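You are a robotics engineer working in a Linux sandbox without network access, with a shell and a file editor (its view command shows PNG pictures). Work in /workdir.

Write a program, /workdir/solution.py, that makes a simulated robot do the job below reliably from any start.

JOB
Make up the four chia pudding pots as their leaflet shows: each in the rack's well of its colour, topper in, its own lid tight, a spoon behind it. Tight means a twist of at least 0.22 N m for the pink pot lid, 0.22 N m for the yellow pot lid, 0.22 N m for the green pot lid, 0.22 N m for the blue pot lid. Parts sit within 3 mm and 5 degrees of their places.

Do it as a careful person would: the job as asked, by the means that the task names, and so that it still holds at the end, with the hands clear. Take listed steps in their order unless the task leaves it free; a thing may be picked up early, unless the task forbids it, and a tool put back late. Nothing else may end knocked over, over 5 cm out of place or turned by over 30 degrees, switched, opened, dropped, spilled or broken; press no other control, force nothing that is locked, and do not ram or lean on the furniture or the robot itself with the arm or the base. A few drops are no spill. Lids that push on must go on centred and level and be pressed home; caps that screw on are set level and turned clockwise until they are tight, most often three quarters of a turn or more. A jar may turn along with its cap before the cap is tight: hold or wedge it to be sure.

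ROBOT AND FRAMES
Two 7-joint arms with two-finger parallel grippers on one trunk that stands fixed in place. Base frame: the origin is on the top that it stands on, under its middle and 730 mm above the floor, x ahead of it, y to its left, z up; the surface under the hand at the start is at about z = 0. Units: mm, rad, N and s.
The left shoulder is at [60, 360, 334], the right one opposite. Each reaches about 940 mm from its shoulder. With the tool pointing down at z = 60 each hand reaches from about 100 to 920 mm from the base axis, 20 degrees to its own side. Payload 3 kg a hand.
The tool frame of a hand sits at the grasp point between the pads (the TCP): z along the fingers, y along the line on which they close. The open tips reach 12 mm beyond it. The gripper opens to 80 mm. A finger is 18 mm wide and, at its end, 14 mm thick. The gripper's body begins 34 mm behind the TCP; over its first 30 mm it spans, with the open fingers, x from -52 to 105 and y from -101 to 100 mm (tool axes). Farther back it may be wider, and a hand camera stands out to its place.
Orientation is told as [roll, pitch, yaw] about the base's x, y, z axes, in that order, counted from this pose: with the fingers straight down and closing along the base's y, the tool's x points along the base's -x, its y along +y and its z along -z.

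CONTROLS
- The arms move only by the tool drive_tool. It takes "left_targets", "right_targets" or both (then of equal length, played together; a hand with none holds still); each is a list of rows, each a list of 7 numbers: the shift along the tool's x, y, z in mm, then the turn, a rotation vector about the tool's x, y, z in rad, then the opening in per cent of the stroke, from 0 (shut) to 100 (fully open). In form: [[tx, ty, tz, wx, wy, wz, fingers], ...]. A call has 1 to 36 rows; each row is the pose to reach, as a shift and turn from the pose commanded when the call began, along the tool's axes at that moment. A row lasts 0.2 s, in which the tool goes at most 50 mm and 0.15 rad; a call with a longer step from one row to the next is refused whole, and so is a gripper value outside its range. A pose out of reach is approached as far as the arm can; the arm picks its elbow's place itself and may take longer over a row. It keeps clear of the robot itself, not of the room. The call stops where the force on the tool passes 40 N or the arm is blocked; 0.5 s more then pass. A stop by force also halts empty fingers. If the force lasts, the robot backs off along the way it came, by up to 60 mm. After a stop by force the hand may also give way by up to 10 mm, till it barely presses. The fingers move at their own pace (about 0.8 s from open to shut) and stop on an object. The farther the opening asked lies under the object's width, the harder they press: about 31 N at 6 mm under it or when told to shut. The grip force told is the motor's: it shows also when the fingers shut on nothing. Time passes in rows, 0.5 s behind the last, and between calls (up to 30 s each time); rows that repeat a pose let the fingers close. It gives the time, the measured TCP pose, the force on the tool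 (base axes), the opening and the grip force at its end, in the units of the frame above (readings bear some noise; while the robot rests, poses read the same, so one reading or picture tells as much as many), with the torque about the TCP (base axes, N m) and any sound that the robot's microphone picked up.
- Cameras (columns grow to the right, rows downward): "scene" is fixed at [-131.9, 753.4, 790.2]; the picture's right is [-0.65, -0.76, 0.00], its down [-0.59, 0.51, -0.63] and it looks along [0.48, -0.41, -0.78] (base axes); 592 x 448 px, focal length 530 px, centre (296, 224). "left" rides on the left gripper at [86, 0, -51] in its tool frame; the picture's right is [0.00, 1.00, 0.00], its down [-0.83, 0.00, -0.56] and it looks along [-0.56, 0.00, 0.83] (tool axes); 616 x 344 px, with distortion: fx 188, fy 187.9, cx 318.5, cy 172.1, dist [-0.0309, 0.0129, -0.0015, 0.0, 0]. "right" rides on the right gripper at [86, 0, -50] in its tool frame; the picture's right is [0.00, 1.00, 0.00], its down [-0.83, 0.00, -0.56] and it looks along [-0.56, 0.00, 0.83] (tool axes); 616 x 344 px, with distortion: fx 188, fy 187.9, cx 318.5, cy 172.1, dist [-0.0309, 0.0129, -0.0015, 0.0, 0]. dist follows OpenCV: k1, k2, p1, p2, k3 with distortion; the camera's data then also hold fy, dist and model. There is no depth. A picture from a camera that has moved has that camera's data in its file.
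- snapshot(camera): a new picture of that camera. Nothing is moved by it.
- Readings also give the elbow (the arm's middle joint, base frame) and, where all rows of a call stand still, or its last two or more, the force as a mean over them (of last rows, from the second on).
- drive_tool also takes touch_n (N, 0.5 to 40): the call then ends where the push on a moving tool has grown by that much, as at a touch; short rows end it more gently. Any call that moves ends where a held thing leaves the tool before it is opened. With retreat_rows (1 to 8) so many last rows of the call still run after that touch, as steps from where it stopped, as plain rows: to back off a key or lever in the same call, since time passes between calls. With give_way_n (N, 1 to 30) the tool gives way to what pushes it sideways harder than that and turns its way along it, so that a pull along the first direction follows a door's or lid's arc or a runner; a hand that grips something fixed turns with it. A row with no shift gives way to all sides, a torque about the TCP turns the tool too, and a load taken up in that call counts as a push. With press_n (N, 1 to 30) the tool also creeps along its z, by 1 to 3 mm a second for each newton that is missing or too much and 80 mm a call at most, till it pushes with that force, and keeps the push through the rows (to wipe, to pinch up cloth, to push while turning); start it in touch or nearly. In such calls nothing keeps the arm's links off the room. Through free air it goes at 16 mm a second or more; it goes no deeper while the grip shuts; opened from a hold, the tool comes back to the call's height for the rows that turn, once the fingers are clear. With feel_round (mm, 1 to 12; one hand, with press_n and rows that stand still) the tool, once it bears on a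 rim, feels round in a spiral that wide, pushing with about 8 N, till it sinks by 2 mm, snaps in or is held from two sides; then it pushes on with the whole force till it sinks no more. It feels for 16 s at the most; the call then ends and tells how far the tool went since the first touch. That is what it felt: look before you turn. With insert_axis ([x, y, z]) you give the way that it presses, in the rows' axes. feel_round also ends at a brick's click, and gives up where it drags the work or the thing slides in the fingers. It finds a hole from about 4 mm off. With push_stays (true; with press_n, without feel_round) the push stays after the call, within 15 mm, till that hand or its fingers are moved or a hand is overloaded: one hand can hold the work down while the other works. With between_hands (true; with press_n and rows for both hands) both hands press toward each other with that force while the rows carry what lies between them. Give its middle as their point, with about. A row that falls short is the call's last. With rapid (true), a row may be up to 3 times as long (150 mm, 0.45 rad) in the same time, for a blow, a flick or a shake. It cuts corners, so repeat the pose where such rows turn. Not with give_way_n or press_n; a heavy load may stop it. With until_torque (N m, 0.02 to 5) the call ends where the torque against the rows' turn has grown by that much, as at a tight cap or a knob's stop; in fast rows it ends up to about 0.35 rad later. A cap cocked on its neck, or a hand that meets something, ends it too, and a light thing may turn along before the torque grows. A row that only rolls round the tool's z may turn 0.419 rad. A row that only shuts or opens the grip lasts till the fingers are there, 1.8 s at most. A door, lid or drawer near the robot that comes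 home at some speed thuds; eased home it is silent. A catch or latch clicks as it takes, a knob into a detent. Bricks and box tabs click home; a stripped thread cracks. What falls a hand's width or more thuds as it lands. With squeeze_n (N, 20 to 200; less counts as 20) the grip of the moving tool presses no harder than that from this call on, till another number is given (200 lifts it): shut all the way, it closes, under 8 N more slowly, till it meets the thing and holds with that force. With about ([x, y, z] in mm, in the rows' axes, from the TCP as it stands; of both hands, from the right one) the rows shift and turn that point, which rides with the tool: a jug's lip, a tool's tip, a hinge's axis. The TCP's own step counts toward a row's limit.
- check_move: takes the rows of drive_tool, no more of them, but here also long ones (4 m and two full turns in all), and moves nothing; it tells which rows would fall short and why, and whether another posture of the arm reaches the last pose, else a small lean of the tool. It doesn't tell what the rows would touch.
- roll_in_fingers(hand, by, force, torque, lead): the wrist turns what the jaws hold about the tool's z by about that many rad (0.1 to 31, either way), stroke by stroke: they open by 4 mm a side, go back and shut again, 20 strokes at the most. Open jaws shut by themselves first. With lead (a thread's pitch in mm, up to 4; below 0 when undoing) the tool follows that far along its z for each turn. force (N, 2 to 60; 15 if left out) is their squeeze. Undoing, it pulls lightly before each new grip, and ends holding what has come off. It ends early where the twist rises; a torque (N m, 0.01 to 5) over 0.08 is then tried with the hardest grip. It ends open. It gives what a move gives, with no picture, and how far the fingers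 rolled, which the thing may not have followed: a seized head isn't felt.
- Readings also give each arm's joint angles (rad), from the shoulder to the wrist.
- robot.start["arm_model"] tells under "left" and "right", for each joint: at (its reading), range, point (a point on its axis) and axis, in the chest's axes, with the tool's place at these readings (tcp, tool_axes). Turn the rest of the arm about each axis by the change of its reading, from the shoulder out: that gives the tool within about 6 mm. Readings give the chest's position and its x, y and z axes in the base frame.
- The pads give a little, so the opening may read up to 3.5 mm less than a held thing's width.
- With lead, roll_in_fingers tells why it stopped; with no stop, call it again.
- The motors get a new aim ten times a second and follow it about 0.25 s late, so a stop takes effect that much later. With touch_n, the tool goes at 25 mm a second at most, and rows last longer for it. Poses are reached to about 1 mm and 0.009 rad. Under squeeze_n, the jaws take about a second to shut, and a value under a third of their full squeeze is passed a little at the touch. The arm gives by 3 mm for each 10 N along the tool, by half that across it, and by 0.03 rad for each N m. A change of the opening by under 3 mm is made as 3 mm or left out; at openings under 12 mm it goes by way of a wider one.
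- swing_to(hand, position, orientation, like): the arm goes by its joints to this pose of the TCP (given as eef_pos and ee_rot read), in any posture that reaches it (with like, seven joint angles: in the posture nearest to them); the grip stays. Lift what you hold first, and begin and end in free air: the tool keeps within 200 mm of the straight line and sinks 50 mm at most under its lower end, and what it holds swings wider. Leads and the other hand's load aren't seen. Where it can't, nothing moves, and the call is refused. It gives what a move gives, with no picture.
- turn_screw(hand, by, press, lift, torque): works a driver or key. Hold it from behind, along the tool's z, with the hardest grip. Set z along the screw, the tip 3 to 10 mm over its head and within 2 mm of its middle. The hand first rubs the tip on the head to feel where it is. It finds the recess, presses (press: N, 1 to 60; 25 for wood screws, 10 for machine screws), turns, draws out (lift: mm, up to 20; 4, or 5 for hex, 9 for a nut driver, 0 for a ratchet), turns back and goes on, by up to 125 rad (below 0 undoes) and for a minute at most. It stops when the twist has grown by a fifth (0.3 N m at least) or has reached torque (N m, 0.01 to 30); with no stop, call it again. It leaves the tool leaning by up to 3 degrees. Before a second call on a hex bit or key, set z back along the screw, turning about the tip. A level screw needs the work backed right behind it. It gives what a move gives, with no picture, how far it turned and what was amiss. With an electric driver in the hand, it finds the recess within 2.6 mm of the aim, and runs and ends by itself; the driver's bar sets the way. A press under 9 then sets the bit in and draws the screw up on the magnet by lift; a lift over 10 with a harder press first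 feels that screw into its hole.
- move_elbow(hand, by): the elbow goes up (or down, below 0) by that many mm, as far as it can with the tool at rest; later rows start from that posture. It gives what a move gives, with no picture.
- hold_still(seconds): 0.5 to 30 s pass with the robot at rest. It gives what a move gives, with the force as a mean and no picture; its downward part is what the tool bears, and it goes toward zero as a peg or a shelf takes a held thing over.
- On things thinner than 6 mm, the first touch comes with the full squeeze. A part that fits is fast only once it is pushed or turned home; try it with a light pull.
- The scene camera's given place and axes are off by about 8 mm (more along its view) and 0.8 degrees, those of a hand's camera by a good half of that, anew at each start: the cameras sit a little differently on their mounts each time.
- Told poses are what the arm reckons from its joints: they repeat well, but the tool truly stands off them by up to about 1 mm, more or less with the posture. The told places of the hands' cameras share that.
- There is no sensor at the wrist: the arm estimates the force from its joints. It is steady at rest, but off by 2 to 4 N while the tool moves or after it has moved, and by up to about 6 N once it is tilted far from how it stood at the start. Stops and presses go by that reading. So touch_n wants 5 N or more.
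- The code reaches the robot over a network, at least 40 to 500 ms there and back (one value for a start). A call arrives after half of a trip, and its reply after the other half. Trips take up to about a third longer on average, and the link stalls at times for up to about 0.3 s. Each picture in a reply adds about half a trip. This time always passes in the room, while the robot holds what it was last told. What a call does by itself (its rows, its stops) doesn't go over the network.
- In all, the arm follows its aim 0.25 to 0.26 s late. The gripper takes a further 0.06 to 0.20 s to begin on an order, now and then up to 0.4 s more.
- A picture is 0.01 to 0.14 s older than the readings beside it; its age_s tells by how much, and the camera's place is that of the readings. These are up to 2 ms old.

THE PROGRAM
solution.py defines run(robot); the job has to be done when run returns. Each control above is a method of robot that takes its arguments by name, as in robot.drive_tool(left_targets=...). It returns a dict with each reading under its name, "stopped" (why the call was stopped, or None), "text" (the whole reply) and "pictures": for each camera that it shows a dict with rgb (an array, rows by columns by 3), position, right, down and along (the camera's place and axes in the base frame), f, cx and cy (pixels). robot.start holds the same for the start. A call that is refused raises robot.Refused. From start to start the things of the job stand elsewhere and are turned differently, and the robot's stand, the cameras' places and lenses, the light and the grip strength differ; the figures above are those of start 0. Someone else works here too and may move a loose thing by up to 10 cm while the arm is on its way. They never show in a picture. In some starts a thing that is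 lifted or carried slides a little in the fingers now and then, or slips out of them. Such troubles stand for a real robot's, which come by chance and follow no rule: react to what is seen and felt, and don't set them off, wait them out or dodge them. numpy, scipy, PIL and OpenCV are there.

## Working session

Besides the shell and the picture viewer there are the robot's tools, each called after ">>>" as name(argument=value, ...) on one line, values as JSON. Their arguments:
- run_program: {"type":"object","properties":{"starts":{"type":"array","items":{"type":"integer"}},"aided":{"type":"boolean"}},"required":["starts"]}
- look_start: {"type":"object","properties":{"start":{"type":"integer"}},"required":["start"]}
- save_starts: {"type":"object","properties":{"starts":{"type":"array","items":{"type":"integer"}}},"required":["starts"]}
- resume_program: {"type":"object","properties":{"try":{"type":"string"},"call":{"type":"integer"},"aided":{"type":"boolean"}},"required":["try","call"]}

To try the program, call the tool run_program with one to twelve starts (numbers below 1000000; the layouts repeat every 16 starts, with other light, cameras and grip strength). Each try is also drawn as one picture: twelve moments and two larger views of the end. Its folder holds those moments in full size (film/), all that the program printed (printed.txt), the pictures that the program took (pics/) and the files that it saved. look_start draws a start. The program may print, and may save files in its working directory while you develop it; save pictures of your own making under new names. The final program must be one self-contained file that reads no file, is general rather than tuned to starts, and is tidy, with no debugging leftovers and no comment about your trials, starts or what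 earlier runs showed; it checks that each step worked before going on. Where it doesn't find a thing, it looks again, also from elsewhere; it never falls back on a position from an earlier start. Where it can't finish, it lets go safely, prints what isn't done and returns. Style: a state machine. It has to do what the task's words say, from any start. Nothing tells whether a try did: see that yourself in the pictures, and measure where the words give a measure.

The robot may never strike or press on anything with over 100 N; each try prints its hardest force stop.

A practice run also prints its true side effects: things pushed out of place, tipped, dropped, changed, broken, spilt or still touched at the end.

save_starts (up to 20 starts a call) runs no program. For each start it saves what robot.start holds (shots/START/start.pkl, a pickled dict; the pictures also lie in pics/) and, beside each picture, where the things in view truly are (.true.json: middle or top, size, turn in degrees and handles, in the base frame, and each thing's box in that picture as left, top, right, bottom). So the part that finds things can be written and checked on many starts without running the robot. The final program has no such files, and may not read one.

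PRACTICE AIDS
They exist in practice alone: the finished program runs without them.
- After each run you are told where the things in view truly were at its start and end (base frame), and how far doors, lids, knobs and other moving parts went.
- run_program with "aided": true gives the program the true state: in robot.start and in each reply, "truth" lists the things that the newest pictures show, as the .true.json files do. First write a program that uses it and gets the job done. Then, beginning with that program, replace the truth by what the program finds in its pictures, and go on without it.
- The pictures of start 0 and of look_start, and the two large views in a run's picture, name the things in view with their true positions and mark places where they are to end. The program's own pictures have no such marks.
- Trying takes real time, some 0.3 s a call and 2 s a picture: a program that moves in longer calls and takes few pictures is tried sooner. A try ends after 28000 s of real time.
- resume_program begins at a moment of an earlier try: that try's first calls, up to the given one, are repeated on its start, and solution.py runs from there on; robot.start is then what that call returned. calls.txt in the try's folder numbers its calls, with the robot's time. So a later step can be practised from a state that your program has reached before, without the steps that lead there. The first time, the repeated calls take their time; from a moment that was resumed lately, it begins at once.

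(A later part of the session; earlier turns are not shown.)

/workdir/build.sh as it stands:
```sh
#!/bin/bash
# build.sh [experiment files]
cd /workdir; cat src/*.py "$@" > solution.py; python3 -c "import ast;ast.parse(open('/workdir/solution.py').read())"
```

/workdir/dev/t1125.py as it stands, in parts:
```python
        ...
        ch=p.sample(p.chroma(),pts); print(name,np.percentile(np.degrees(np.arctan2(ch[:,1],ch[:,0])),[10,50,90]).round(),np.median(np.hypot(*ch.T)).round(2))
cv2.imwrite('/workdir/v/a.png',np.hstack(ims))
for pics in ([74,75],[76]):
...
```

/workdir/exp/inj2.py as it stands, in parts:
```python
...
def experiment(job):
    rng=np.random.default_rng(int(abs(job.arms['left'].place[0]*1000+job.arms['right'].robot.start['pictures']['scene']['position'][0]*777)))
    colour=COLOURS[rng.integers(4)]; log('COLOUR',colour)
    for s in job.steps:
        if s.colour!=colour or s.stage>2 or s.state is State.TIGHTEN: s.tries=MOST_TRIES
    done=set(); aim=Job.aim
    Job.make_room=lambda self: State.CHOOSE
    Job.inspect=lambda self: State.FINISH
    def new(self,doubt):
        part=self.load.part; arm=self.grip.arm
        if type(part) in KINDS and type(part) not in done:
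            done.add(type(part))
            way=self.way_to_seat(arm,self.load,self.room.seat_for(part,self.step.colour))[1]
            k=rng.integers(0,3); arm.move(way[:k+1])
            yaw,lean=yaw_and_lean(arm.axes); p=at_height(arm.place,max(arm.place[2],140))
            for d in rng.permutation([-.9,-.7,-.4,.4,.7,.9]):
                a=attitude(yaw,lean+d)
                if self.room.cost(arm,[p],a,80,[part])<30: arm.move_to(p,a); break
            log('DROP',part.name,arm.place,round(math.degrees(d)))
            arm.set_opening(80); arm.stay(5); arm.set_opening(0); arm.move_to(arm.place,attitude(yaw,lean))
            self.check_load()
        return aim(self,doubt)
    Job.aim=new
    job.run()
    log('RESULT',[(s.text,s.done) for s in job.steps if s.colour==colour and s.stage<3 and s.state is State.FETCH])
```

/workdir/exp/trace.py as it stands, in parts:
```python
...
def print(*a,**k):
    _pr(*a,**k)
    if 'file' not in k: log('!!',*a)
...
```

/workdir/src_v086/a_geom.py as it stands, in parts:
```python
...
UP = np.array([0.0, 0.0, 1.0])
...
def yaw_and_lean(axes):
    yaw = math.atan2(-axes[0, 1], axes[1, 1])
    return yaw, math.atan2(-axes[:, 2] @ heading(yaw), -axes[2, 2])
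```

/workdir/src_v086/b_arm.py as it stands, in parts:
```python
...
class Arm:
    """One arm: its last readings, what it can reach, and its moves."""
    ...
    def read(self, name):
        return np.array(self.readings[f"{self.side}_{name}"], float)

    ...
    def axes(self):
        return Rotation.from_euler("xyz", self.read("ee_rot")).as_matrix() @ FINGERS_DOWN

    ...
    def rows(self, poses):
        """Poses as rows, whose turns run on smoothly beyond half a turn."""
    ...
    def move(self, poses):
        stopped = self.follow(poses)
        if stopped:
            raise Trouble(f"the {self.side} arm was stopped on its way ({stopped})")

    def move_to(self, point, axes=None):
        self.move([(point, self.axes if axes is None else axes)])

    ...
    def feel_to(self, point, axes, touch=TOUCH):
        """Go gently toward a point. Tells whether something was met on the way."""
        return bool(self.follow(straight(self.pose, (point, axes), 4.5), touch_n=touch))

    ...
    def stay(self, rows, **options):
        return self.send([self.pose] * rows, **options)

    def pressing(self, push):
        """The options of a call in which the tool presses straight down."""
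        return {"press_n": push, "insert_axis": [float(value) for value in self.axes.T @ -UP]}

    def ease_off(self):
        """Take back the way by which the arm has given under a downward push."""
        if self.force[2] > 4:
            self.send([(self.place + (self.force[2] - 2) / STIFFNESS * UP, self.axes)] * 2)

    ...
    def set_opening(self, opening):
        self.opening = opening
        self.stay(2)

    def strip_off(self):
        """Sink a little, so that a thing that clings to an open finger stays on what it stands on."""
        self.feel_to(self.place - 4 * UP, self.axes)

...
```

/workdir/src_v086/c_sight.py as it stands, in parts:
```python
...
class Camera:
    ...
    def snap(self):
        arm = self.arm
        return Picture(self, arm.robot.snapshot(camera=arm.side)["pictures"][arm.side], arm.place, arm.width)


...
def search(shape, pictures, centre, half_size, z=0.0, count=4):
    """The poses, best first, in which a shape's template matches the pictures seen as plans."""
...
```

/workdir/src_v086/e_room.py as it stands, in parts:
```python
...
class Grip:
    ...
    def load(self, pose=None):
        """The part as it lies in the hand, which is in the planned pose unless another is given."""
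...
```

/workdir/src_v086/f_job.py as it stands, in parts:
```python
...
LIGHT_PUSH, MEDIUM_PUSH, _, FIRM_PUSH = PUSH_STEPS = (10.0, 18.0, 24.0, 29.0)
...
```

```bash
cd /workdir && cat > dev/final_pics.py <<'EOF'
# final_pics.py rundir call[:x,y,z,half] ...  pictures of an untraced try by call number
import sys,glob,json,cv2,numpy as np,os
d=sys.argv[1]
calls=[int(l.split()[0]) for l in open(d+'/calls.txt') if 'snapshot' in l]
fs=sorted((f for f in glob.glob(d+'/pics/*.png') if not os.path.basename(f).startswith('000')),key=lambda f:int(os.path.basename(f).split('_')[0]))
ims=[]
for a in sys.argv[2:]:
    c,_,r=a.partition(':'); f=fs[calls.index(int(c))]; im=cv2.imread(f); j=json.load(open(f[:-3]+'json'))
    print(c,os.path.basename(f),j['position'],j['along'],j['right'])
    if r:
        v=np.array(list(map(float,r.split(',')))); p=v[:3]-j['position']; z=p@j['along']
        u,w=j['cx']+j['f']*(p@j['right'])/z,j['cy']+j['f']*(p@j['down'])/z; h=v[3]*j['f']/z; s=200/h
        im=cv2.warpAffine(im,np.array([[s,0,200-s*u],[0,s,200-s*w]]),(400,400),flags=cv2.INTER_CUBIC)
    im=(255*(im[::-1,::-1]/255.)**.75).astype(np.uint8).copy(); cv2.putText(im,c,(3,14),0,.5,(0,255,255),1); ims.append(im)
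n=3 if ims[0].shape[1]==400 else 2
while len(ims)%n: ims.append(ims[0]*0)
cv2.imwrite('/workdir/v/a.png',np.vstack([np.hstack(ims[i:i+n]) for i in range(0,len(ims),n)]))
EOF
awk '$2>660 && $2<712' runs/088_start1143/calls.txt | awk '{printf "%s %s %s | ", $1,$2,substr($4,1,5)} NR%10==0{print ""}'; echo; python3 dev/final_pics.py runs/088_start1143 374 382 385 389
```

```text
347 661.2 drive | 348 662.3 drive | 349 663.8 drive | 350 666.5 drive | 351 668.8 drive | 352 670.1 drive | 353 671.4 drive | 354 672.7 drive | 355 674.0 drive | 356 675.1 drive | 
357 676.4 drive | 358 677.5 drive | 359 678.8 drive | 360 679.0 snaps | 361 680.1 check | 362 685.9 drive | 363 687.0 move_ | 364 687.6 check | 365 687.9 snaps | 366 689.1 drive | 
367 693.0 drive | 368 695.3 drive | 369 696.8 drive | 370 698.3 drive | 371 699.0 check | 372 702.3 drive | 373 703.3 move_ | 374 703.5 snaps | 375 704.8 drive | 376 706.8 drive | 

374 417_left.png [218.2, 134.0, 211.8] [0.2719, -0.4896, -0.8286] [0.8698, 0.4933, -0.0061]
382 426_left.png [218.8, 129.5, 202.4] [0.2811, -0.4807, -0.8306] [0.863, 0.5052, -0.0002]
385 429_left.png [427.2, 172.1, 259.9] [-0.4334, -0.3584, -0.8269] [0.6403, -0.7682, -0.0026]
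389 433_left.png [107.7, 59.4, 258.5] [0.5697, -0.0073, -0.8218] [0.0089, 1.0, -0.0027]
```

View /workdir/v/a.png

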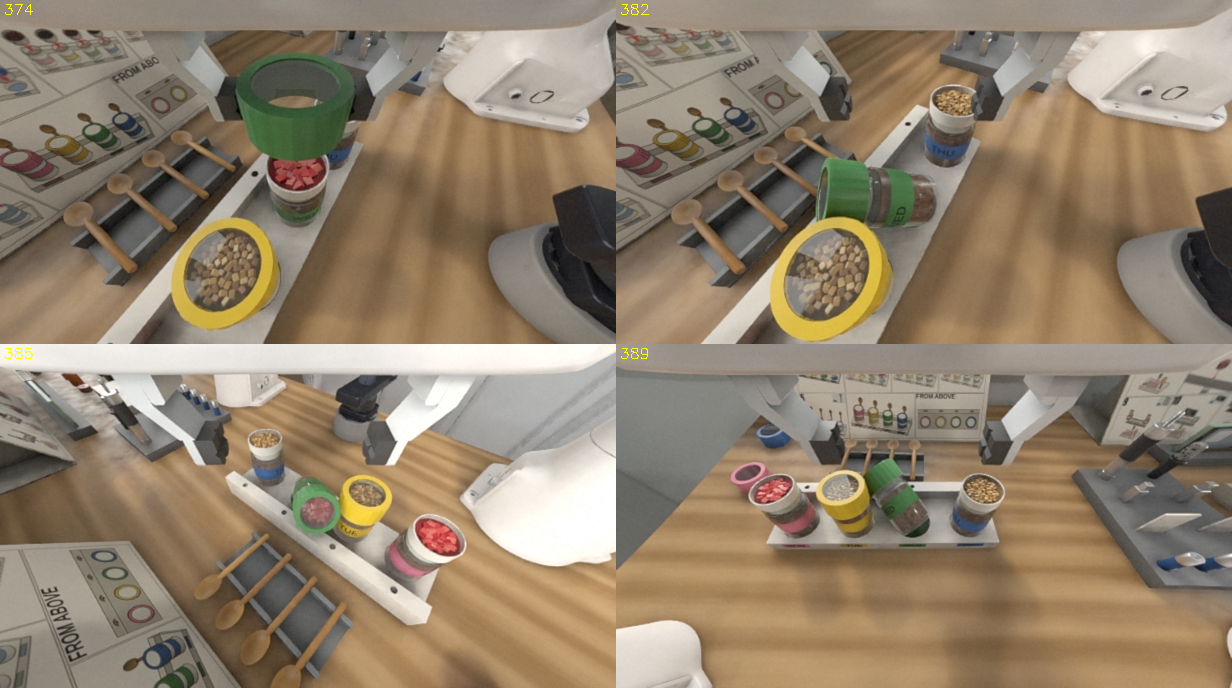

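```bash
cd /workdir && ls exp; cat > exp/probe_cling.py <<'EOF'
np.set_printoptions(precision=1, suppress=True)
def run(robot):
    arm=Arm(robot,'left'); arm.opening=0
    def show(tag):
        r=robot.snapshot(camera='left')
        print(tag,arm.place,np.degrees(yaw_and_lean(arm.axes)),'roll %.1f'%math.degrees(math.asin(arm.axes[2,1])),'F',arm.force,'M',arm.read('moment')*100,'w',arm.width)
        for t in r['truth']:
            if 'green' in t['name']: print('    ',{k:v for k,v in t.items() if k not in('box','handles','size')})
    show('touch')
    arm.stay(2, feel_round=3, **arm.pressing(LIGHT_PUSH)); print(arm.readings['stopped']); show('felt')
    arm.ease_off(); show('eased')
    arm.set_opening(70.4); show('open')
    arm.strip_off(); print(arm.readings['stopped']); show('dip')
    for k in range(4):
        arm.move_to(arm.place+8*UP); show('up')
EOF
./build.sh exp/probe_cling.py
```

```text
base.py
blob.py
cling_head.py
e1.py
e2.py
e3.py
e30.py
e31.py
e32.py
e33.py
e34.py
e35.py
e36.py
e4.py
e40.py
e41.py
e42.py
e43.py
e5.py
e50.py
e51.py
e52.py
e53.py
e54.py
e55.py
fall.py
inj.py
inj2.py
n2.py
n3.py
near.py
park.py
tight.py
trace.py
util.py
```

>>> resume_program(try="088_start1143", call=376, aided=true)

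```text
start 1143: the program crashed; ended at 707 s after 0 calls; force stops 0; side effects: cp lid2 is still touched; picture: runs/089_start1143/film.png
truly, at the start (base frame, mm): white pot rack middle [273.0, 100.0, 20.0], turned -90.0 degrees; pink pudding pot middle [271.0, -204.0, 39.0], turned -111.0 degrees; strawberry topper middle [89.0, -203.0, 13.0], turned -65.0 degrees; bamboo spoon middle [421.0, 191.0, 20.0], turned 87.0 degrees; yellow pudding pot middle [407.0, 286.0, 39.0], turned -120.0 degrees; granola topper middle [72.0, 212.0, 13.0], turned -61.0 degrees; bamboo spoon middle [419.0, 145.0, 20.0], turned 87.0 degrees; green pudding pot middle [306.0, 407.0, 39.0], turned -61.0 degrees; strawberry topper middle [165.0, 243.0, 13.0], turned -76.0 degrees; bamboo spoon middle [416.0, 99.0, 20.0], turned 87.0 degrees; blue pudding pot middle [436.0, -60.0, 39.0], turned -120.0 degrees; granola topper middle [313.0, -120.0, 13.0], turned -86.0 degrees; bamboo spoon middle [414.0, 53.0, 20.0], turned 87.0 degrees; pink pot lid middle [180.0, 381.0, 14.0], turned -90.0 degrees; yellow pot lid middle [106.0, -8.0, 14.0], turned -90.0 degrees; green pot lid middle [473.0, -194.0, 14.0], turned -71.0 degrees
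truly, at the end (base frame, mm): white pot rack middle [274.0, 100.0, 20.0], turned -90.0 degrees; bamboo spoon middle [421.0, 191.0, 20.0], turned 87.0 degrees; yellow pudding pot middle [260.0, 143.0, 45.0], turned 98.0 degrees; granola topper middle [259.0, -29.0, 84.0], turned -61.0 degrees; bamboo spoon middle [419.0, 145.0, 20.0], turned 87.0 degrees; green pudding pot middle [260.0, 57.0, 45.0], turned -131.0 degrees; bamboo spoon middle [416.0, 99.0, 20.0], turned 87.0 degrees; blue pudding pot middle [259.0, -29.0, 45.0], turned -170.0 degrees; granola topper middle [261.0, 143.0, 84.0], turned -179.0 degrees; bamboo spoon middle [414.0, 53.0, 20.0], turned 87.0 degrees; green pot lid middle [260.0, 57.0, 98.0], turned -60.0 degrees; blue pot lid middle [506.0, 378.0, 14.0], turned -68.0 degrees; grey spoon comb middle [402.0, 123.0, 10.0], turned -93.0 degrees; pudding leaflet middle [579.0, 100.0, 89.0], turned -90.0 degrees; blue battery middle [190.0, -287.0, 29.0], turned -90.0 degrees; white diffuser middle [246.0, -310.0, 33.0], turned -90.0 degrees
Traceback (most recent call last):
  File "solution.py", line 2280, in run
    arm=Arm(robot,'left'); arm.opening=0
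  File "solution.py", line 130, in __init__
    self.camera = Camera(self)
                  ~~~~~~^^^^^^
  File "solution.py", line 369, in __init__
    place, axes = told_pose(arm.robot.start["pictures"][arm.side])
                            ~~~~~~~~~~~~~~~~~~~~~~~~~~~^^^^^^^^^^
KeyError: 'left'
```

```bash
cd /workdir && sed -i "s/^def run(robot):/Camera=lambda a:None\ndef run(robot):/" exp/probe_cling.py && ./build.sh exp/probe_cling.py
```

```text
(no output)
```

>>> resume_program(try="088_start1143", call=376, aided=true)

```text
start 1143: the program ran to its end; ended at 735 s after 17 calls; force stops 0; side effects: none; picture: runs/090_start1143/film.png
truly, at the start (base frame, mm): white pot rack middle [273.0, 100.0, 20.0], turned -90.0 degrees; pink pudding pot middle [271.0, -204.0, 39.0], turned -111.0 degrees; strawberry topper middle [89.0, -203.0, 13.0], turned -65.0 degrees; bamboo spoon middle [421.0, 191.0, 20.0], turned 87.0 degrees; yellow pudding pot middle [407.0, 286.0, 39.0], turned -120.0 degrees; granola topper middle [72.0, 212.0, 13.0], turned -61.0 degrees; bamboo spoon middle [419.0, 145.0, 20.0], turned 87.0 degrees; green pudding pot middle [306.0, 407.0, 39.0], turned -61.0 degrees; strawberry topper middle [165.0, 243.0, 13.0], turned -76.0 degrees; bamboo spoon middle [416.0, 99.0, 20.0], turned 87.0 degrees; blue pudding pot middle [436.0, -60.0, 39.0], turned -120.0 degrees; granola topper middle [313.0, -120.0, 13.0], turned -86.0 degrees; bamboo spoon middle [414.0, 53.0, 20.0], turned 87.0 degrees; pink pot lid middle [180.0, 381.0, 14.0], turned -90.0 degrees; yellow pot lid middle [106.0, -8.0, 14.0], turned -90.0 degrees; green pot lid middle [473.0, -194.0, 14.0], turned -71.0 degrees
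truly, at the end (base frame, mm): white pot rack middle [276.0, 100.0, 20.0], turned -90.0 degrees; strawberry topper middle [261.0, 57.0, 84.0], turned -60.0 degrees; bamboo spoon middle [421.0, 191.0, 20.0], turned 87.0 degrees; yellow pudding pot middle [262.0, 143.0, 45.0], turned 98.0 degrees; granola topper middle [261.0, -30.0, 84.0], turned -61.0 degrees; bamboo spoon middle [419.0, 145.0, 20.0], turned 87.0 degrees; green pudding pot middle [261.0, 58.0, 45.0], turned -115.0 degrees; bamboo spoon middle [416.0, 99.0, 20.0], turned 87.0 degrees; blue pudding pot middle [261.0, -29.0, 45.0], turned -170.0 degrees; granola topper middle [263.0, 143.0, 84.0], turned -179.0 degrees; bamboo spoon middle [414.0, 53.0, 20.0], turned 87.0 degrees; pink pot lid middle [367.0, 360.0, 14.0], turned -90.0 degrees; yellow pot lid middle [262.0, 143.0, 86.0], turned -20.0 degrees; green pot lid middle [261.0, 58.0, 91.0], turned -61.0 degrees; blue pot lid middle [506.0, 378.0, 14.0], turned -68.0 degrees; grey spoon comb middle [402.0, 123.0, 10.0], turned -93.0 degrees
 'yaw': -61.0, 'tilt': 1, 'foot_top_z': [77.0, 105.0]}
eased [262.1  56.8  96.3] [-60.3   0.4] roll -0.3 F [-4.1  0.7  0.8] M [-26.  28.   7.] w 58.6
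     {'name': 'green pudding pot', 'centre': [262.0, 57.0, 45.0], 'yaw': -115.0, 'tilt': 0, 'foot_top_z': [6.0, 85.0]}
     {'name': 'green pot lid', 'centre': [262.0, 56.0, 91.0], 'yaw': -61.0, 'tilt': 0, 'foot_top_z': [77.0, 105.0]}
open [262.9  57.1  96.5] [-60.3   0.2] roll 0.3 F [-0.7  2.1 -2.3] M [-18.   6.   0.] w 70.5
     {'name': 'green pudding pot', 'centre': [260.0, 55.0, 47.0], 'yaw': -115.0, 'tilt': 3, 'foot_top_z': [6.0, 87.0]}
     {'name': 'green pot lid', 'centre': [258.0, 54.0, 93.0], 'yaw': -61.0, 'tilt': 3, 'foot_top_z': [77.0, 108.0]}
stopped in row 2 (left hand): the force on the tool changed by as much as was asked; the commanded pose now lies on the row's line, as far along as the tool got
dip [263.1  56.9  95.8] [-60.3   0.2] roll 0.1 F [0.4 1.8 0.2] M [-21.  17.  -1.] w 70.5
     {'name': 'green pudding pot', 'centre': [260.0, 55.0, 46.0], 'yaw': -115.0, 'tilt': 3, 'foot_top_z': [6.0, 87.0]}
     {'name': 'green pot lid', 'centre': [258.0, 54.0, 92.0], 'yaw': -61.0, 'tilt': 3, 'foot_top_z': [77.0, 108.0]}
up [263.   57.4 103.1] [-60.3   0.2] roll 0.2 F [ 2.   1.3 -2.8] M [-6. 18. -5.] w 70.5
     {'name': 'green pudding pot', 'centre': [259.0, 56.0, 53.0], 'yaw': -115.0, 'tilt': 2, 'foot_top_z': [13.0, 93.0]}
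     {'name': 'green pot lid', 'centre': [258.0, 54.0, 99.0], 'yaw': -61.0, 'tilt': 2, 'foot_top_z': [84.0, 114.0]}
up [262.7  56.7 111.7] [-60.3   0.2] roll 0.2 F [ 0.2  1.3 -0.1] M [-15.   5. -19.] w 70.6
     {'name': 'green pudding pot', 'centre': [261.0, 58.0, 45.0], 'yaw': -115.0, 'tilt': 0, 'foot_top_z': [6.0, 84.0]}
     {'name': 'green pot lid', 'centre': [261.0, 58.0, 91.0], 'yaw': -61.0, 'tilt': 0, 'foot_top_z': [77.0, 105.0]}
up [262.7  56.8 119.8] [-60.3   0.2] roll 0.2 F [-0.5  2.5 -0.5] M [-21.   8. -18.] w 70.6
     {'name': 'green pudding pot', 'centre': [261.0, 58.0, 45.0], 'yaw': -115.0, 'tilt': 0, 'foot_top_z': [6.0, 84.0]}
     {'name': 'green pot lid', 'centre': [261.0, 58.0, 91.0], 'yaw': -61.0, 'tilt': 0, 'foot_top_z': [77.0, 105.0]}
up [262.5  56.8 127.9] [-60.3   0.2] roll 0.2 F [-0.2  0.7  0.7] M [ -7.   0. -19.] w 70.6
     {'name': 'green pudding pot', 'centre': [261.0, 58.0, 45.0], 'yaw': -115.0, 'tilt': 0, 'foot_top_z': [6.0, 84.0]}
     {'name': 'green pot lid', 'centre': [261.0, 58.0, 91.0], 'yaw': -61.0, 'tilt': 0, 'foot_top_z': [77.0, 105.0]}
```

```bash
cd /workdir && head -12 runs/090_start1143/printed.txt | cut -c1-400; cat runs/090_start1143/calls.txt | tail -18 | tr '\n' '|'; cat exp/cling_head.py; grep -l "cling_head\|def run" exp/e5*.py | head; 
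cat > exp/probe_base.py <<'EOF'
np.set_printoptions(precision=1, suppress=True)
Camera=lambda a:None
def setup(robot,side,colour):
    arm=Arm(robot,side); arm.opening=0
    def show(tag):
        r=robot.snapshot(camera=side)
        print(tag,arm.place,'F',arm.force,'w',arm.width,[(t['name'][-3:],t['centre'],t.get('tilt')) for t in r['truth'] if t['name'].startswith(colour+' p')])
    return arm,show
EOF
cat > exp/p1.py <<'EOF'
def run(robot):
    arm,show=setup(robot,'left','green')
    show('eased')
    arm.set_opening(70.4); show('open')
    p=arm.place
    for d in (2,4,6,8):
        arm.move_to(p-d*UP); show('dip%d'%d)
    arm.move([(p+20*UP,arm.axes),(p+55*UP,arm.axes)]); show('up')
EOF
./build.sh exp/probe_base.py exp/p1.py
```

```text
touch [260.3  57.2 102.6] [-59.8   0.3] roll 0.1 F [ 0.3  1.5 -1.2] M [-14.  16. -12.] w 58.6
     {'name': 'green pudding pot', 'centre': [260.0, 57.0, 45.0], 'yaw': -131.0, 'tilt': 0, 'foot_top_z': [6.0, 84.0]}
     {'name': 'green pot lid', 'centre': [260.0, 57.0, 98.0], 'yaw': -60.0, 'tilt': 1, 'foot_top_z': [84.0, 112.0]}
None
felt [262.3  56.9  96.3] [-60.7   0.5] roll -0.4 F [-5.8  2.6  7.1] M [-37.  32.   2.] w 58.6
     {'name': 'green pudding pot', 'centre': [262.0, 57.0, 45.0], 'yaw': -115.0, 'tilt': 1, 'foot_top_z': [6.0, 85.0]}
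     {'name': 'green pot lid', 'centre': [262.0, 56.0, 91.0], 'yaw': -61.0, 'tilt': 1, 'foot_top_z': [77.0, 105.0]}
eased [262.1  56.8  96.3] [-60.3   0.4] roll -0.3 F [-4.1  0.7  0.8] M [-26.  28.   7.] w 58.6
     {'name': 'green pudding pot', 'centre': [262.0, 57.0, 45.0], 'yaw': -115.0, 'tilt': 0, 'foot_top_z': [6.0, 85.0]}
     {'name': 'green pot lid', 'centre': [262.0, 56.0, 91.0], 'yaw': -61.0, 'tilt': 0, 'foot_top_z': [77.0, 105.0]}
open [262.9  57.1  96.5] [-60.3   0.2] roll 0.3 F [-0.7  2.1 -2.3] M [-18.   6.   0.] w 70.5
     {'name': 'green pudding pot', 'centre': [260.0, 55.0, 47.0], 'yaw': -115.0, 'tilt': 3, 'foot_top_z': [6.0, 87.0]}
376 706.8 s drive_tool|377 707.0 s snapshot|378 724.7 s drive_tool|379 725.0 s snapshot|380 726.2 s drive_tool|381 726.4 s snapshot|382 727.8 s drive_tool|383 728.0 s snapshot|384 729.2 s drive_tool|385 729.4 s snapshot|386 730.6 s drive_tool|387 730.8 s snapshot|388 732.0 s drive_tool|389 732.2 s snapshot|390 733.4 s drive_tool|391 733.6 s snapshot|392 734.8 s drive_tool|393 735.0 s snapshot|import numpy as np
from PIL import Image
def run(robot):
    ims=[]
    def note(tag,r):
        print(tag,np.round(r['left_eef_pos'],1),np.round(r['left_ft_force'],1),r['left_grip_width'],r['left_grip_force'],r['stopped'],end=' ')
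    def snap():
        r=robot.snapshot(camera='left'); ims.append(r['pictures']['left']['rgb'][60:344,130:506])
        T=r['truth']; T=T if isinstance(T,list) else T['things']
        print([(t['centre'],t['yaw']) for t in T if 'blue' in t['name']])
    def do(tag,x=0,y=0,z=0,w=0,o=70.4,n=2,**k):
        note(tag,robot.drive_tool(left_targets=[[x,y,z,0,0,w,o/0.8]]*n,**k)); snap()
    plan(do,robot)
    ims+= [ims[-1]*0]*(8-len(ims))
    Image.fromarray(np.vstack([np.hstack(ims[:4]),np.hstack(ims[4:8])])).resize((1280,484)).save('steps.png')
```

>>> resume_program(try="088_start1143", call=378, aided=true)

```text
start 1143: the program ran to its end; ended at 735 s after 13 calls; force stops 0; side effects: none; picture: runs/091_start1143/film.png
truly, at the start (base frame, mm): white pot rack middle [273.0, 100.0, 20.0], turned -90.0 degrees; pink pudding pot middle [271.0, -204.0, 39.0], turned -111.0 degrees; strawberry topper middle [89.0, -203.0, 13.0], turned -65.0 degrees; bamboo spoon middle [421.0, 191.0, 20.0], turned 87.0 degrees; yellow pudding pot middle [407.0, 286.0, 39.0], turned -120.0 degrees; granola topper middle [72.0, 212.0, 13.0], turned -61.0 degrees; bamboo spoon middle [419.0, 145.0, 20.0], turned 87.0 degrees; green pudding pot middle [306.0, 407.0, 39.0], turned -61.0 degrees; strawberry topper middle [165.0, 243.0, 13.0], turned -76.0 degrees; bamboo spoon middle [416.0, 99.0, 20.0], turned 87.0 degrees; blue pudding pot middle [436.0, -60.0, 39.0], turned -120.0 degrees; granola topper middle [313.0, -120.0, 13.0], turned -86.0 degrees; bamboo spoon middle [414.0, 53.0, 20.0], turned 87.0 degrees; pink pot lid middle [180.0, 381.0, 14.0], turned -90.0 degrees; yellow pot lid middle [106.0, -8.0, 14.0], turned -90.0 degrees;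 green pot lid middle [473.0, -194.0, 14.0], turned -71.0 degrees
truly, at the end (base frame, mm): white pot rack middle [277.0, 100.0, 20.0], turned -90.0 degrees; strawberry topper middle [262.0, 58.0, 84.0], turned -57.0 degrees; bamboo spoon middle [421.0, 191.0, 20.0], turned 87.0 degrees; yellow pudding pot middle [262.0, 143.0, 45.0], turned 98.0 degrees; granola topper middle [262.0, -30.0, 84.0], turned -61.0 degrees; bamboo spoon middle [419.0, 145.0, 20.0], turned 87.0 degrees; green pudding pot middle [263.0, 58.0, 45.0], turned -111.0 degrees; strawberry topper middle [263.0, 229.0, 84.0], turned -66.0 degrees; bamboo spoon middle [416.0, 99.0, 20.0], turned 87.0 degrees; blue pudding pot middle [262.0, -29.0, 45.0], turned -170.0 degrees; granola topper middle [263.0, 143.0, 84.0], turned -178.0 degrees; bamboo spoon middle [414.0, 53.0, 20.0], turned 87.0 degrees; pink pot lid middle [367.0, 360.0, 14.0], turned -90.0 degrees; yellow pot lid middle [262.0, 143.0, 86.0], turned -19.0 degrees; green pot lid middle [263.0, 58.0, 91.0], turned -59.0 degrees; blue pot lid middle [506.0, 378.0, 14.0], turned -68.0 degrees
eased [262.4  56.4  96. ] F [-0.7  1.1  0.8] w 58.6 [('pot', [263.0, 56.0, 45.0], 0), ('lid', [263.0, 56.0, 91.0], 0)]
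open [262.5  56.   95.8] F [-0.4  2.2 -3.1] w 70.4 [('pot', [260.0, 55.0, 47.0], 4), ('lid', [258.0, 53.0, 93.0], 4)]
dip2 [262.6  55.8  95.4] F [0.6 2.3 2.6] w 70.5 [('pot', [260.0, 55.0, 47.0], 4), ('lid', [258.0, 53.0, 93.0], 4)]
dip4 [262.5  54.1  94.6] F [-2.6  1.7 15. ] w 71.0 [('pot', [260.0, 54.0, 47.0], 5), ('lid', [258.0, 51.0, 93.0], 5)]
dip6 [261.9  57.6  85.5] F [-1.3  1.4  1. ] w 70.6 [('pot', [263.0, 58.0, 45.0], 0), ('lid', [263.0, 58.0, 91.0], 0)]
dip8 [263.   56.4  88.1] F [-0.8  1.8 -0.4] w 70.6 [('pot', [263.0, 58.0, 45.0], 0), ('lid', [263.0, 58.0, 91.0], 0)]
up [262.3  55.9 150.6] F [ 0.6  0.8 -0.5] w 70.6 [('pot', [263.0, 58.0, 45.0], 0), ('lid', [263.0, 58.0, 91.0], 0)]
```

```bash
cd /workdir && python3 - <<'EOF'
import glob,re,collections
n=collections.Counter(); rows=[]
for f in sorted(glob.glob('runs/0[78]*/log.txt')):
    L=open(f).read().split('\n'); kind=None
    for i,l in enumerate(L):
        if l.startswith('== '):
            kind=None
            if l.startswith('== insert'):
                kind='lid' if 'lid on' in l else 'topper' if 'topper' in l else 'pot' if 'well' in l else None
                n[kind]+=1
        if kind and 'feel_round' in l and l.startswith('#'):
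            before=[x for x in L[i-3:i] if 'short_of' in x]; after=[x for x in L[i:i+6] if 'short_of' in x]
            t=[int(m.group(1)) for x in L[i-4:i+1] for m in [re.search(r' t(\d+) ',x)] if m]
            rows.append((f[5:18],kind,l.split()[0],before[-1].split()[1] if before else '',after[0].split()[1] if after else '',t[-1]-t[-2] if len(t)>1 else 0))
        if kind=='lid' and re.search(r'w7\d\.\d touch_n=7.0 STOP',l): rows.append((f[5:18],'DIPSTOP',l[:90]))
print(n)
for r in rows: print(*r)
EOF
```

```text
Counter({'lid': 215, 'pot': 215, 'topper': 214, None: 192})
071_start1078 lid #310 6.8 0.5 6
071_start1078 lid #379 6.2 0.1 17
071_start1079 lid #471 7.2 1.0 5
071_start1081 topper #168 14.8 2.5 19
071_start1081 lid #475 19.4 6.1 8
071_start1081 lid #476 6.1 -0.3 7
071_start1082 lid #363 18.3 -0.8 5
071_start1082 lid #501 18.8 5.8 7
071_start1082 lid #502 5.8 -0.3 6
071_start1083 lid #337 6.5 0.3 18
071_start1085 pot #125 12.3 0.7 3
071_start1085 lid #289 19.2 0.5 19
071_start1087 pot #205 11.5 0.3 18
071_start1087 lid #311 20.2 0.7 5
071_start1088 pot #95 11.5 -0.2 18
071_start1088 pot #115 11.0 0.1 18
071_start1089 lid #321 6.2 -0.1 17
071_start1090 lid #407 7.0 0.8 7
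079_start1091 topper #262 14.7 0.8 7
079_start1091 lid #309 20.6 6.6 8
079_start1091 lid #310 6.6 0.9 18
079_start1091 lid #426 6.2 -0.6 18
079_start1092 lid #228 5.9 -0.0 17
079_start1092 lid #481 18.9 -0.4 19
079_start1093 topper #198 14.7 1.7 5
079_start1093 lid #324 6.4 0.4 18
079_start1093 lid #449 6.7 0.5 18
079_start1094 lid #280 6.8 0.4 5
079_start1094 lid #359 6.9 1.1 5
079_start1094 lid #423 6.4 0.2 4
079_start1095 lid #313 19.3 0.6 9
079_start1095 lid #375 6.7 0.2 17
079_start1095 lid #494 20.1 1.0 19
079_start1096 pot #141 12.2 2.5 18
079_start1097 lid #212 20.2 6.6 10
079_start1097 lid #213 6.6 1.1 18
079_start1097 lid #285 20.2 20.1 17
079_start1097 lid #287 20.1 7.1 10
079_start1097 lid #432 19.1 -0.1 5
079_start1098 topper #237 16.0 2.8 5
079_start1098 lid #296 6.1 0.1 4
079_start1098 lid #362 19.5 0.7 19
079_start1099 lid #490 5.7 -0.8 18
079_start1100 pot #112 10.3 10.1 17
079_start1100 pot #114 10.1 10.0 17
079_start1100 lid #523 6.6 1.0 18
079_start1102 pot #65 10.1 -0.0 18
079_start1102 lid #223 19.6 6.4 7
079_start1102 lid #224 6.4 6.8 12
079_start1102 lid #346 5.3 -1.3 9
079_start1102 lid #484 5.7 0.1 18
083_start1104 lid #398 6.0 -0.4 17
083_start1105 lid #258 19.3 0.2 19
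083_start1105 lid #418 18.6 -0.1 19
083_start1107 lid #497 6.6 0.3 5
083_start1108 lid #224 19.5 0.5 19
083_start1109 topper #260 16.3 15.5 18
083_start1109 topper #262 15.5 2.9 5
083_start1109 lid #394 20.2 6.8 9
083_start1109 lid #395 6.8 1.2 7
083_start1109 lid #469 5.7 -0.4 18
083_start1112 topper #494 14.5 1.2 5
083_start1113 lid #247 6.6 0.2 6
083_start1113 lid #326 6.7 0.6 18
083_start1115 lid #457 20.2 6.9 10
083_start1115 lid #458 6.9 0.4 18
083_start1116 topper #175 14.2 0.7 7
083_start1116 lid #314 18.7 0.7 7
083_start1116 lid #385 7.3 1.0 5
083_start1116 lid #456 6.6 0.6 18
084_start1117 topper #180 15.2 1.2 5
084_start1117 lid #220 6.5 0.3 8
084_start1118 lid #231 19.8 0.4 18
084_start1119 topper #173 13.1 0.0 6
084_start1119 lid #238 6.9 0.8 18
084_start1119 lid #422 6.3 0.0 18
084_start1122 pot #122 10.9 0.3 18
084_start1123 lid #505 6.1 -0.4 18
084_start1124 lid #259 19.8 2.0 7
084_start1124 lid #337 6.9 1.0 18
084_start1125 lid #238 20.1 0.0 19
084_start1125 lid #311 19.2 12.2 3
084_start1125 lid #312 12.2 6.3 3
084_start1125 lid #431 18.6 3.7 12
084_start1126 lid #356 19.7 6.6 7
084_start1126 lid #357 6.6 0.1 18
084_start1127 lid #505 6.1 -0.1 18
086_start1125 lid #612 5.3 -1.2 8
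087_start1138 lid #415 18.4 5.5 3
087_start1138 lid #416 5.5 -0.6 4
087_start1138 DIPSTOP #418 r2 t982 [258.   10.5  95.8] [60.1  5.2] F [ 0.8 -2.1  0.6] Mz 0.01 w70.5 touch_n=7.0 
```

```bash
cd /workdir && cat > exp/p2.py <<'EOF'
def run(robot):
    arm,show=setup(robot,'left','green')
    show('touch')
    for push in (10,18):
        arm.stay(2,**arm.pressing(push)); print(arm.readings['clock']); show('press%d'%push); arm.ease_off()
    arm.stay(2,feel_round=1,**arm.pressing(10)); print(arm.readings['clock'],arm.readings['text'][-500:]); show('feel1'); arm.ease_off()
    arm.set_opening(70.4); show('open')
EOF
./build.sh exp/probe_base.py exp/p2.py
```

```text
(no output)
```

>>> resume_program(try="088_start1143", call=376, aided=true)

```text
start 1143: the program ran to its end; ended at 732 s after 11 calls; force stops 0; side effects: cp lid2 is still touched; picture: runs/092_start1143/film.png
truly, at the start (base frame, mm): white pot rack middle [273.0, 100.0, 20.0], turned -90.0 degrees; pink pudding pot middle [271.0, -204.0, 39.0], turned -111.0 degrees; strawberry topper middle [89.0, -203.0, 13.0], turned -65.0 degrees; bamboo spoon middle [421.0, 191.0, 20.0], turned 87.0 degrees; yellow pudding pot middle [407.0, 286.0, 39.0], turned -120.0 degrees; granola topper middle [72.0, 212.0, 13.0], turned -61.0 degrees; bamboo spoon middle [419.0, 145.0, 20.0], turned 87.0 degrees; green pudding pot middle [306.0, 407.0, 39.0], turned -61.0 degrees; strawberry topper middle [165.0, 243.0, 13.0], turned -76.0 degrees; bamboo spoon middle [416.0, 99.0, 20.0], turned 87.0 degrees; blue pudding pot middle [436.0, -60.0, 39.0], turned -120.0 degrees; granola topper middle [313.0, -120.0, 13.0], turned -86.0 degrees; bamboo spoon middle [414.0, 53.0,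 20.0], turned 87.0 degrees; pink pot lid middle [180.0, 381.0, 14.0], turned -90.0 degrees; yellow pot lid middle [106.0, -8.0, 14.0], turned -90.0 degrees; green pot lid middle [473.0, -194.0, 14.0], turned -71.0 degrees
truly, at the end (base frame, mm): white pot rack middle [275.0, 100.0, 20.0], turned -90.0 degrees; strawberry topper middle [255.0, 55.0, 86.0], turned -72.0 degrees; bamboo spoon middle [421.0, 191.0, 20.0], turned 87.0 degrees; yellow pudding pot middle [261.0, 143.0, 45.0], turned 98.0 degrees; granola topper middle [259.0, -29.0, 84.0], turned -61.0 degrees; bamboo spoon middle [419.0, 145.0, 20.0], turned 87.0 degrees; green pudding pot middle [257.0, 56.0, 47.0], turned -127.0 degrees; bamboo spoon middle [416.0, 99.0, 20.0], turned 87.0 degrees; blue pudding pot middle [259.0, -29.0, 45.0], turned -170.0 degrees; granola topper middle [261.0, 143.0, 84.0], turned -179.0 degrees; bamboo spoon middle [414.0, 53.0, 20.0], turned 87.0 degrees; yellow pot lid middle [261.0, 143.0, 86.0], turned -20.0 degrees; green pot lid middle [254.0, 55.0, 93.0], turned -60.0 degrees; blue pot lid middle [506.0, 378.0, 14.0], turned -68.0 degrees; grey spoon comb middle [402.0, 123.0, 10.0], turned -93.0 degrees; pudding leaflet middle [579.0, 100.0, 89.0], turned -90.0 degrees
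touch [260.3  57.2 102.6] F [ 0.3  1.5 -1.2] w 58.6 [('pot', [260.0, 57.0, 45.0], 0), ('lid', [260.0, 57.0, 98.0], 1)]
708.2
press10 [260.1  57.   96.4] F [-0.3  1.9  3.6] w 58.6 [('pot', [260.0, 57.0, 45.0], 0), ('lid', [260.0, 56.0, 91.0], 1)]
709.6
press18 [260.3  56.9  96.3] F [-4.5  6.7 21.3] w 58.6 [('pot', [260.0, 57.0, 45.0], 0), ('lid', [260.0, 56.0, 91.0], 0)]
728.4 002, -1.047]
right_ft_force: [0.1, 0.4, 1.1]
right_mean force: [0.09, 0.33, 1.24]
right_moment: [-0.03, -0.11, -0.13]
right_grip_width: 62.3
right_grip_force: 0.0
right_joint angles: [-0.675, -0.805, -0.288, 2.573, -0.213, 1.36, 0.216]
right_elbow: [-89.9, -270.0, 609.9]
left joints allow a turn about the tool's z of: [3.665, -2.094]
the left tool went since the first touch: [-0.3, 0.3, -0.2]
chest position: [0.0, 0.2, 334.0]
chest axes: [[1.0, 0.0, 0.0001], [0.0, 1.0, 0.0], [-0.0001, 0.0, 1.0]]
feel1 [259.9  57.2  96. ] F [0.5 0.  7.2] w 58.6 [('pot', [260.0, 57.0, 45.0], 0), ('lid', [260.0, 57.0, 91.0], 0)]
open [258.5  58.5  95.6] F [1.4 0.7 2.8] w 70.5 [('pot', [257.0, 56.0, 47.0], 4), ('lid', [254.0, 55.0, 93.0], 4)]
```

```bash
cd /workdir && cat > exp/p3.py <<'EOF'
def run(robot):
    arm,show=setup(robot,'left','green')
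    arm.stay(2,**arm.pressing(10)); arm.ease_off(); show('pressed')
    for k in range(3):
        arm.set_opening(70.4); show('open')
        arm.set_opening(0); show('shut')
    arm.stay(2,feel_round=1,**arm.pressing(10)); arm.ease_off()
    arm.set_opening(70.4); show('open')
    p=arm.place
    print(arm.feel_to(p-4*UP,arm.axes)); show('dip')
    print(arm.feel_to(p-10*UP,arm.axes,30)); show('dip10')
EOF
./build.sh exp/probe_base.py exp/p3.py
```

```text
(no output)
```

>>> resume_program(try="088_start1143", call=376, aided=true)

```text
start 1143: the program ran to its end; ended at 744 s after 22 calls; force stops 0; side effects: none; picture: runs/093_start1143/film.png
truly, at the start (base frame, mm): white pot rack middle [273.0, 100.0, 20.0], turned -90.0 degrees; pink pudding pot middle [271.0, -204.0, 39.0], turned -111.0 degrees; strawberry topper middle [89.0, -203.0, 13.0], turned -65.0 degrees; bamboo spoon middle [421.0, 191.0, 20.0], turned 87.0 degrees; yellow pudding pot middle [407.0, 286.0, 39.0], turned -120.0 degrees; granola topper middle [72.0, 212.0, 13.0], turned -61.0 degrees; bamboo spoon middle [419.0, 145.0, 20.0], turned 87.0 degrees; green pudding pot middle [306.0, 407.0, 39.0], turned -61.0 degrees; strawberry topper middle [165.0, 243.0, 13.0], turned -76.0 degrees; bamboo spoon middle [416.0, 99.0, 20.0], turned 87.0 degrees; blue pudding pot middle [436.0, -60.0, 39.0], turned -120.0 degrees; granola topper middle [313.0, -120.0, 13.0], turned -86.0 degrees; bamboo spoon middle [414.0, 53.0, 20.0], turned 87.0 degrees; pink pot lid middle [180.0, 381.0, 14.0], turned -90.0 degrees; yellow pot lid middle [106.0, -8.0, 14.0], turned -90.0 degrees; green pot lid middle [473.0, -194.0, 14.0], turned -71.0 degrees
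truly, at the end (base frame, mm): white pot rack middle [275.0, 100.0, 20.0], turned -90.0 degrees; strawberry topper middle [259.0, 56.0, 84.0], turned -70.0 degrees; bamboo spoon middle [421.0, 191.0, 20.0], turned 87.0 degrees; yellow pudding pot middle [260.0, 143.0, 45.0], turned 98.0 degrees; granola topper middle [259.0, -29.0, 84.0], turned -61.0 degrees; bamboo spoon middle [419.0, 145.0, 20.0], turned 87.0 degrees; green pudding pot middle [259.0, 57.0, 45.0], turned -122.0 degrees; bamboo spoon middle [416.0, 99.0, 20.0], turned 87.0 degrees; blue pudding pot middle [259.0, -29.0, 45.0], turned -170.0 degrees; granola topper middle [261.0, 143.0, 84.0], turned -179.0 degrees; bamboo spoon middle [414.0, 53.0, 20.0], turned 87.0 degrees; yellow pot lid middle [260.0, 143.0, 86.0], turned -20.0 degrees; green pot lid middle [259.0, 57.0, 91.0], turned -61.0 degrees; blue pot lid middle [506.0, 378.0, 14.0], turned -68.0 degrees; grey spoon comb middle [402.0, 123.0, 10.0], turned -93.0 degrees; pudding leaflet middle [579.0, 100.0, 89.0], turned -90.0 degrees
pressed [259.9  57.   96.4] F [-1.6  3.9  3.1] w 58.6 [('pot', [260.0, 57.0, 45.0], 0), ('lid', [260.0, 56.0, 91.0], 0)]
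open [259.9  57.2  96.1] F [ 0.3  1.9 -1.9] w 70.5 [('pot', [258.0, 55.0, 46.0], 3), ('lid', [255.0, 54.0, 93.0], 3)]
shut [259.9  57.   96.6] F [-1.7  1.4 -0.8] w 58.6 [('pot', [260.0, 57.0, 45.0], 0), ('lid', [260.0, 56.0, 91.0], 0)]
open [259.9  56.9  96.6] F [-1.4  1.2 -0.6] w 70.6 [('pot', [260.0, 57.0, 45.0], 0), ('lid', [260.0, 57.0, 91.0], 0)]
shut [260.   57.   96.6] F [-1.1  1.3 -0.9] w 58.6 [('pot', [260.0, 57.0, 45.0], 0), ('lid', [260.0, 57.0, 91.0], 0)]
open [260.   57.   96.6] F [-1.2 -0.2  0.1] w 70.6 [('pot', [259.0, 57.0, 45.0], 0), ('lid', [259.0, 57.0, 91.0], 0)]
shut [260.   56.9  96.6] F [-0.9  0.2  0.3] w 58.6 [('pot', [260.0, 57.0, 45.0], 0), ('lid', [260.0, 57.0, 91.0], 0)]
open [259.7  55.8  95.9] F [-1.1  2.1 -1. ] w 70.4 [('pot', [262.0, 58.0, 46.0], 3), ('lid', [264.0, 59.0, 92.0], 3)]
True
dip [260.3  55.7  95.8] F [0.3 1.8 0. ] w 70.5 [('pot', [259.0, 57.0, 45.0], 0), ('lid', [259.0, 57.0, 91.0], 0)]
False
dip10 [259.6  55.6  85.7] F [ 0.4  1.4 -0.4] w 70.5 [('pot', [259.0, 57.0, 45.0], 0), ('lid', [259.0, 57.0, 91.0], 0)]
```

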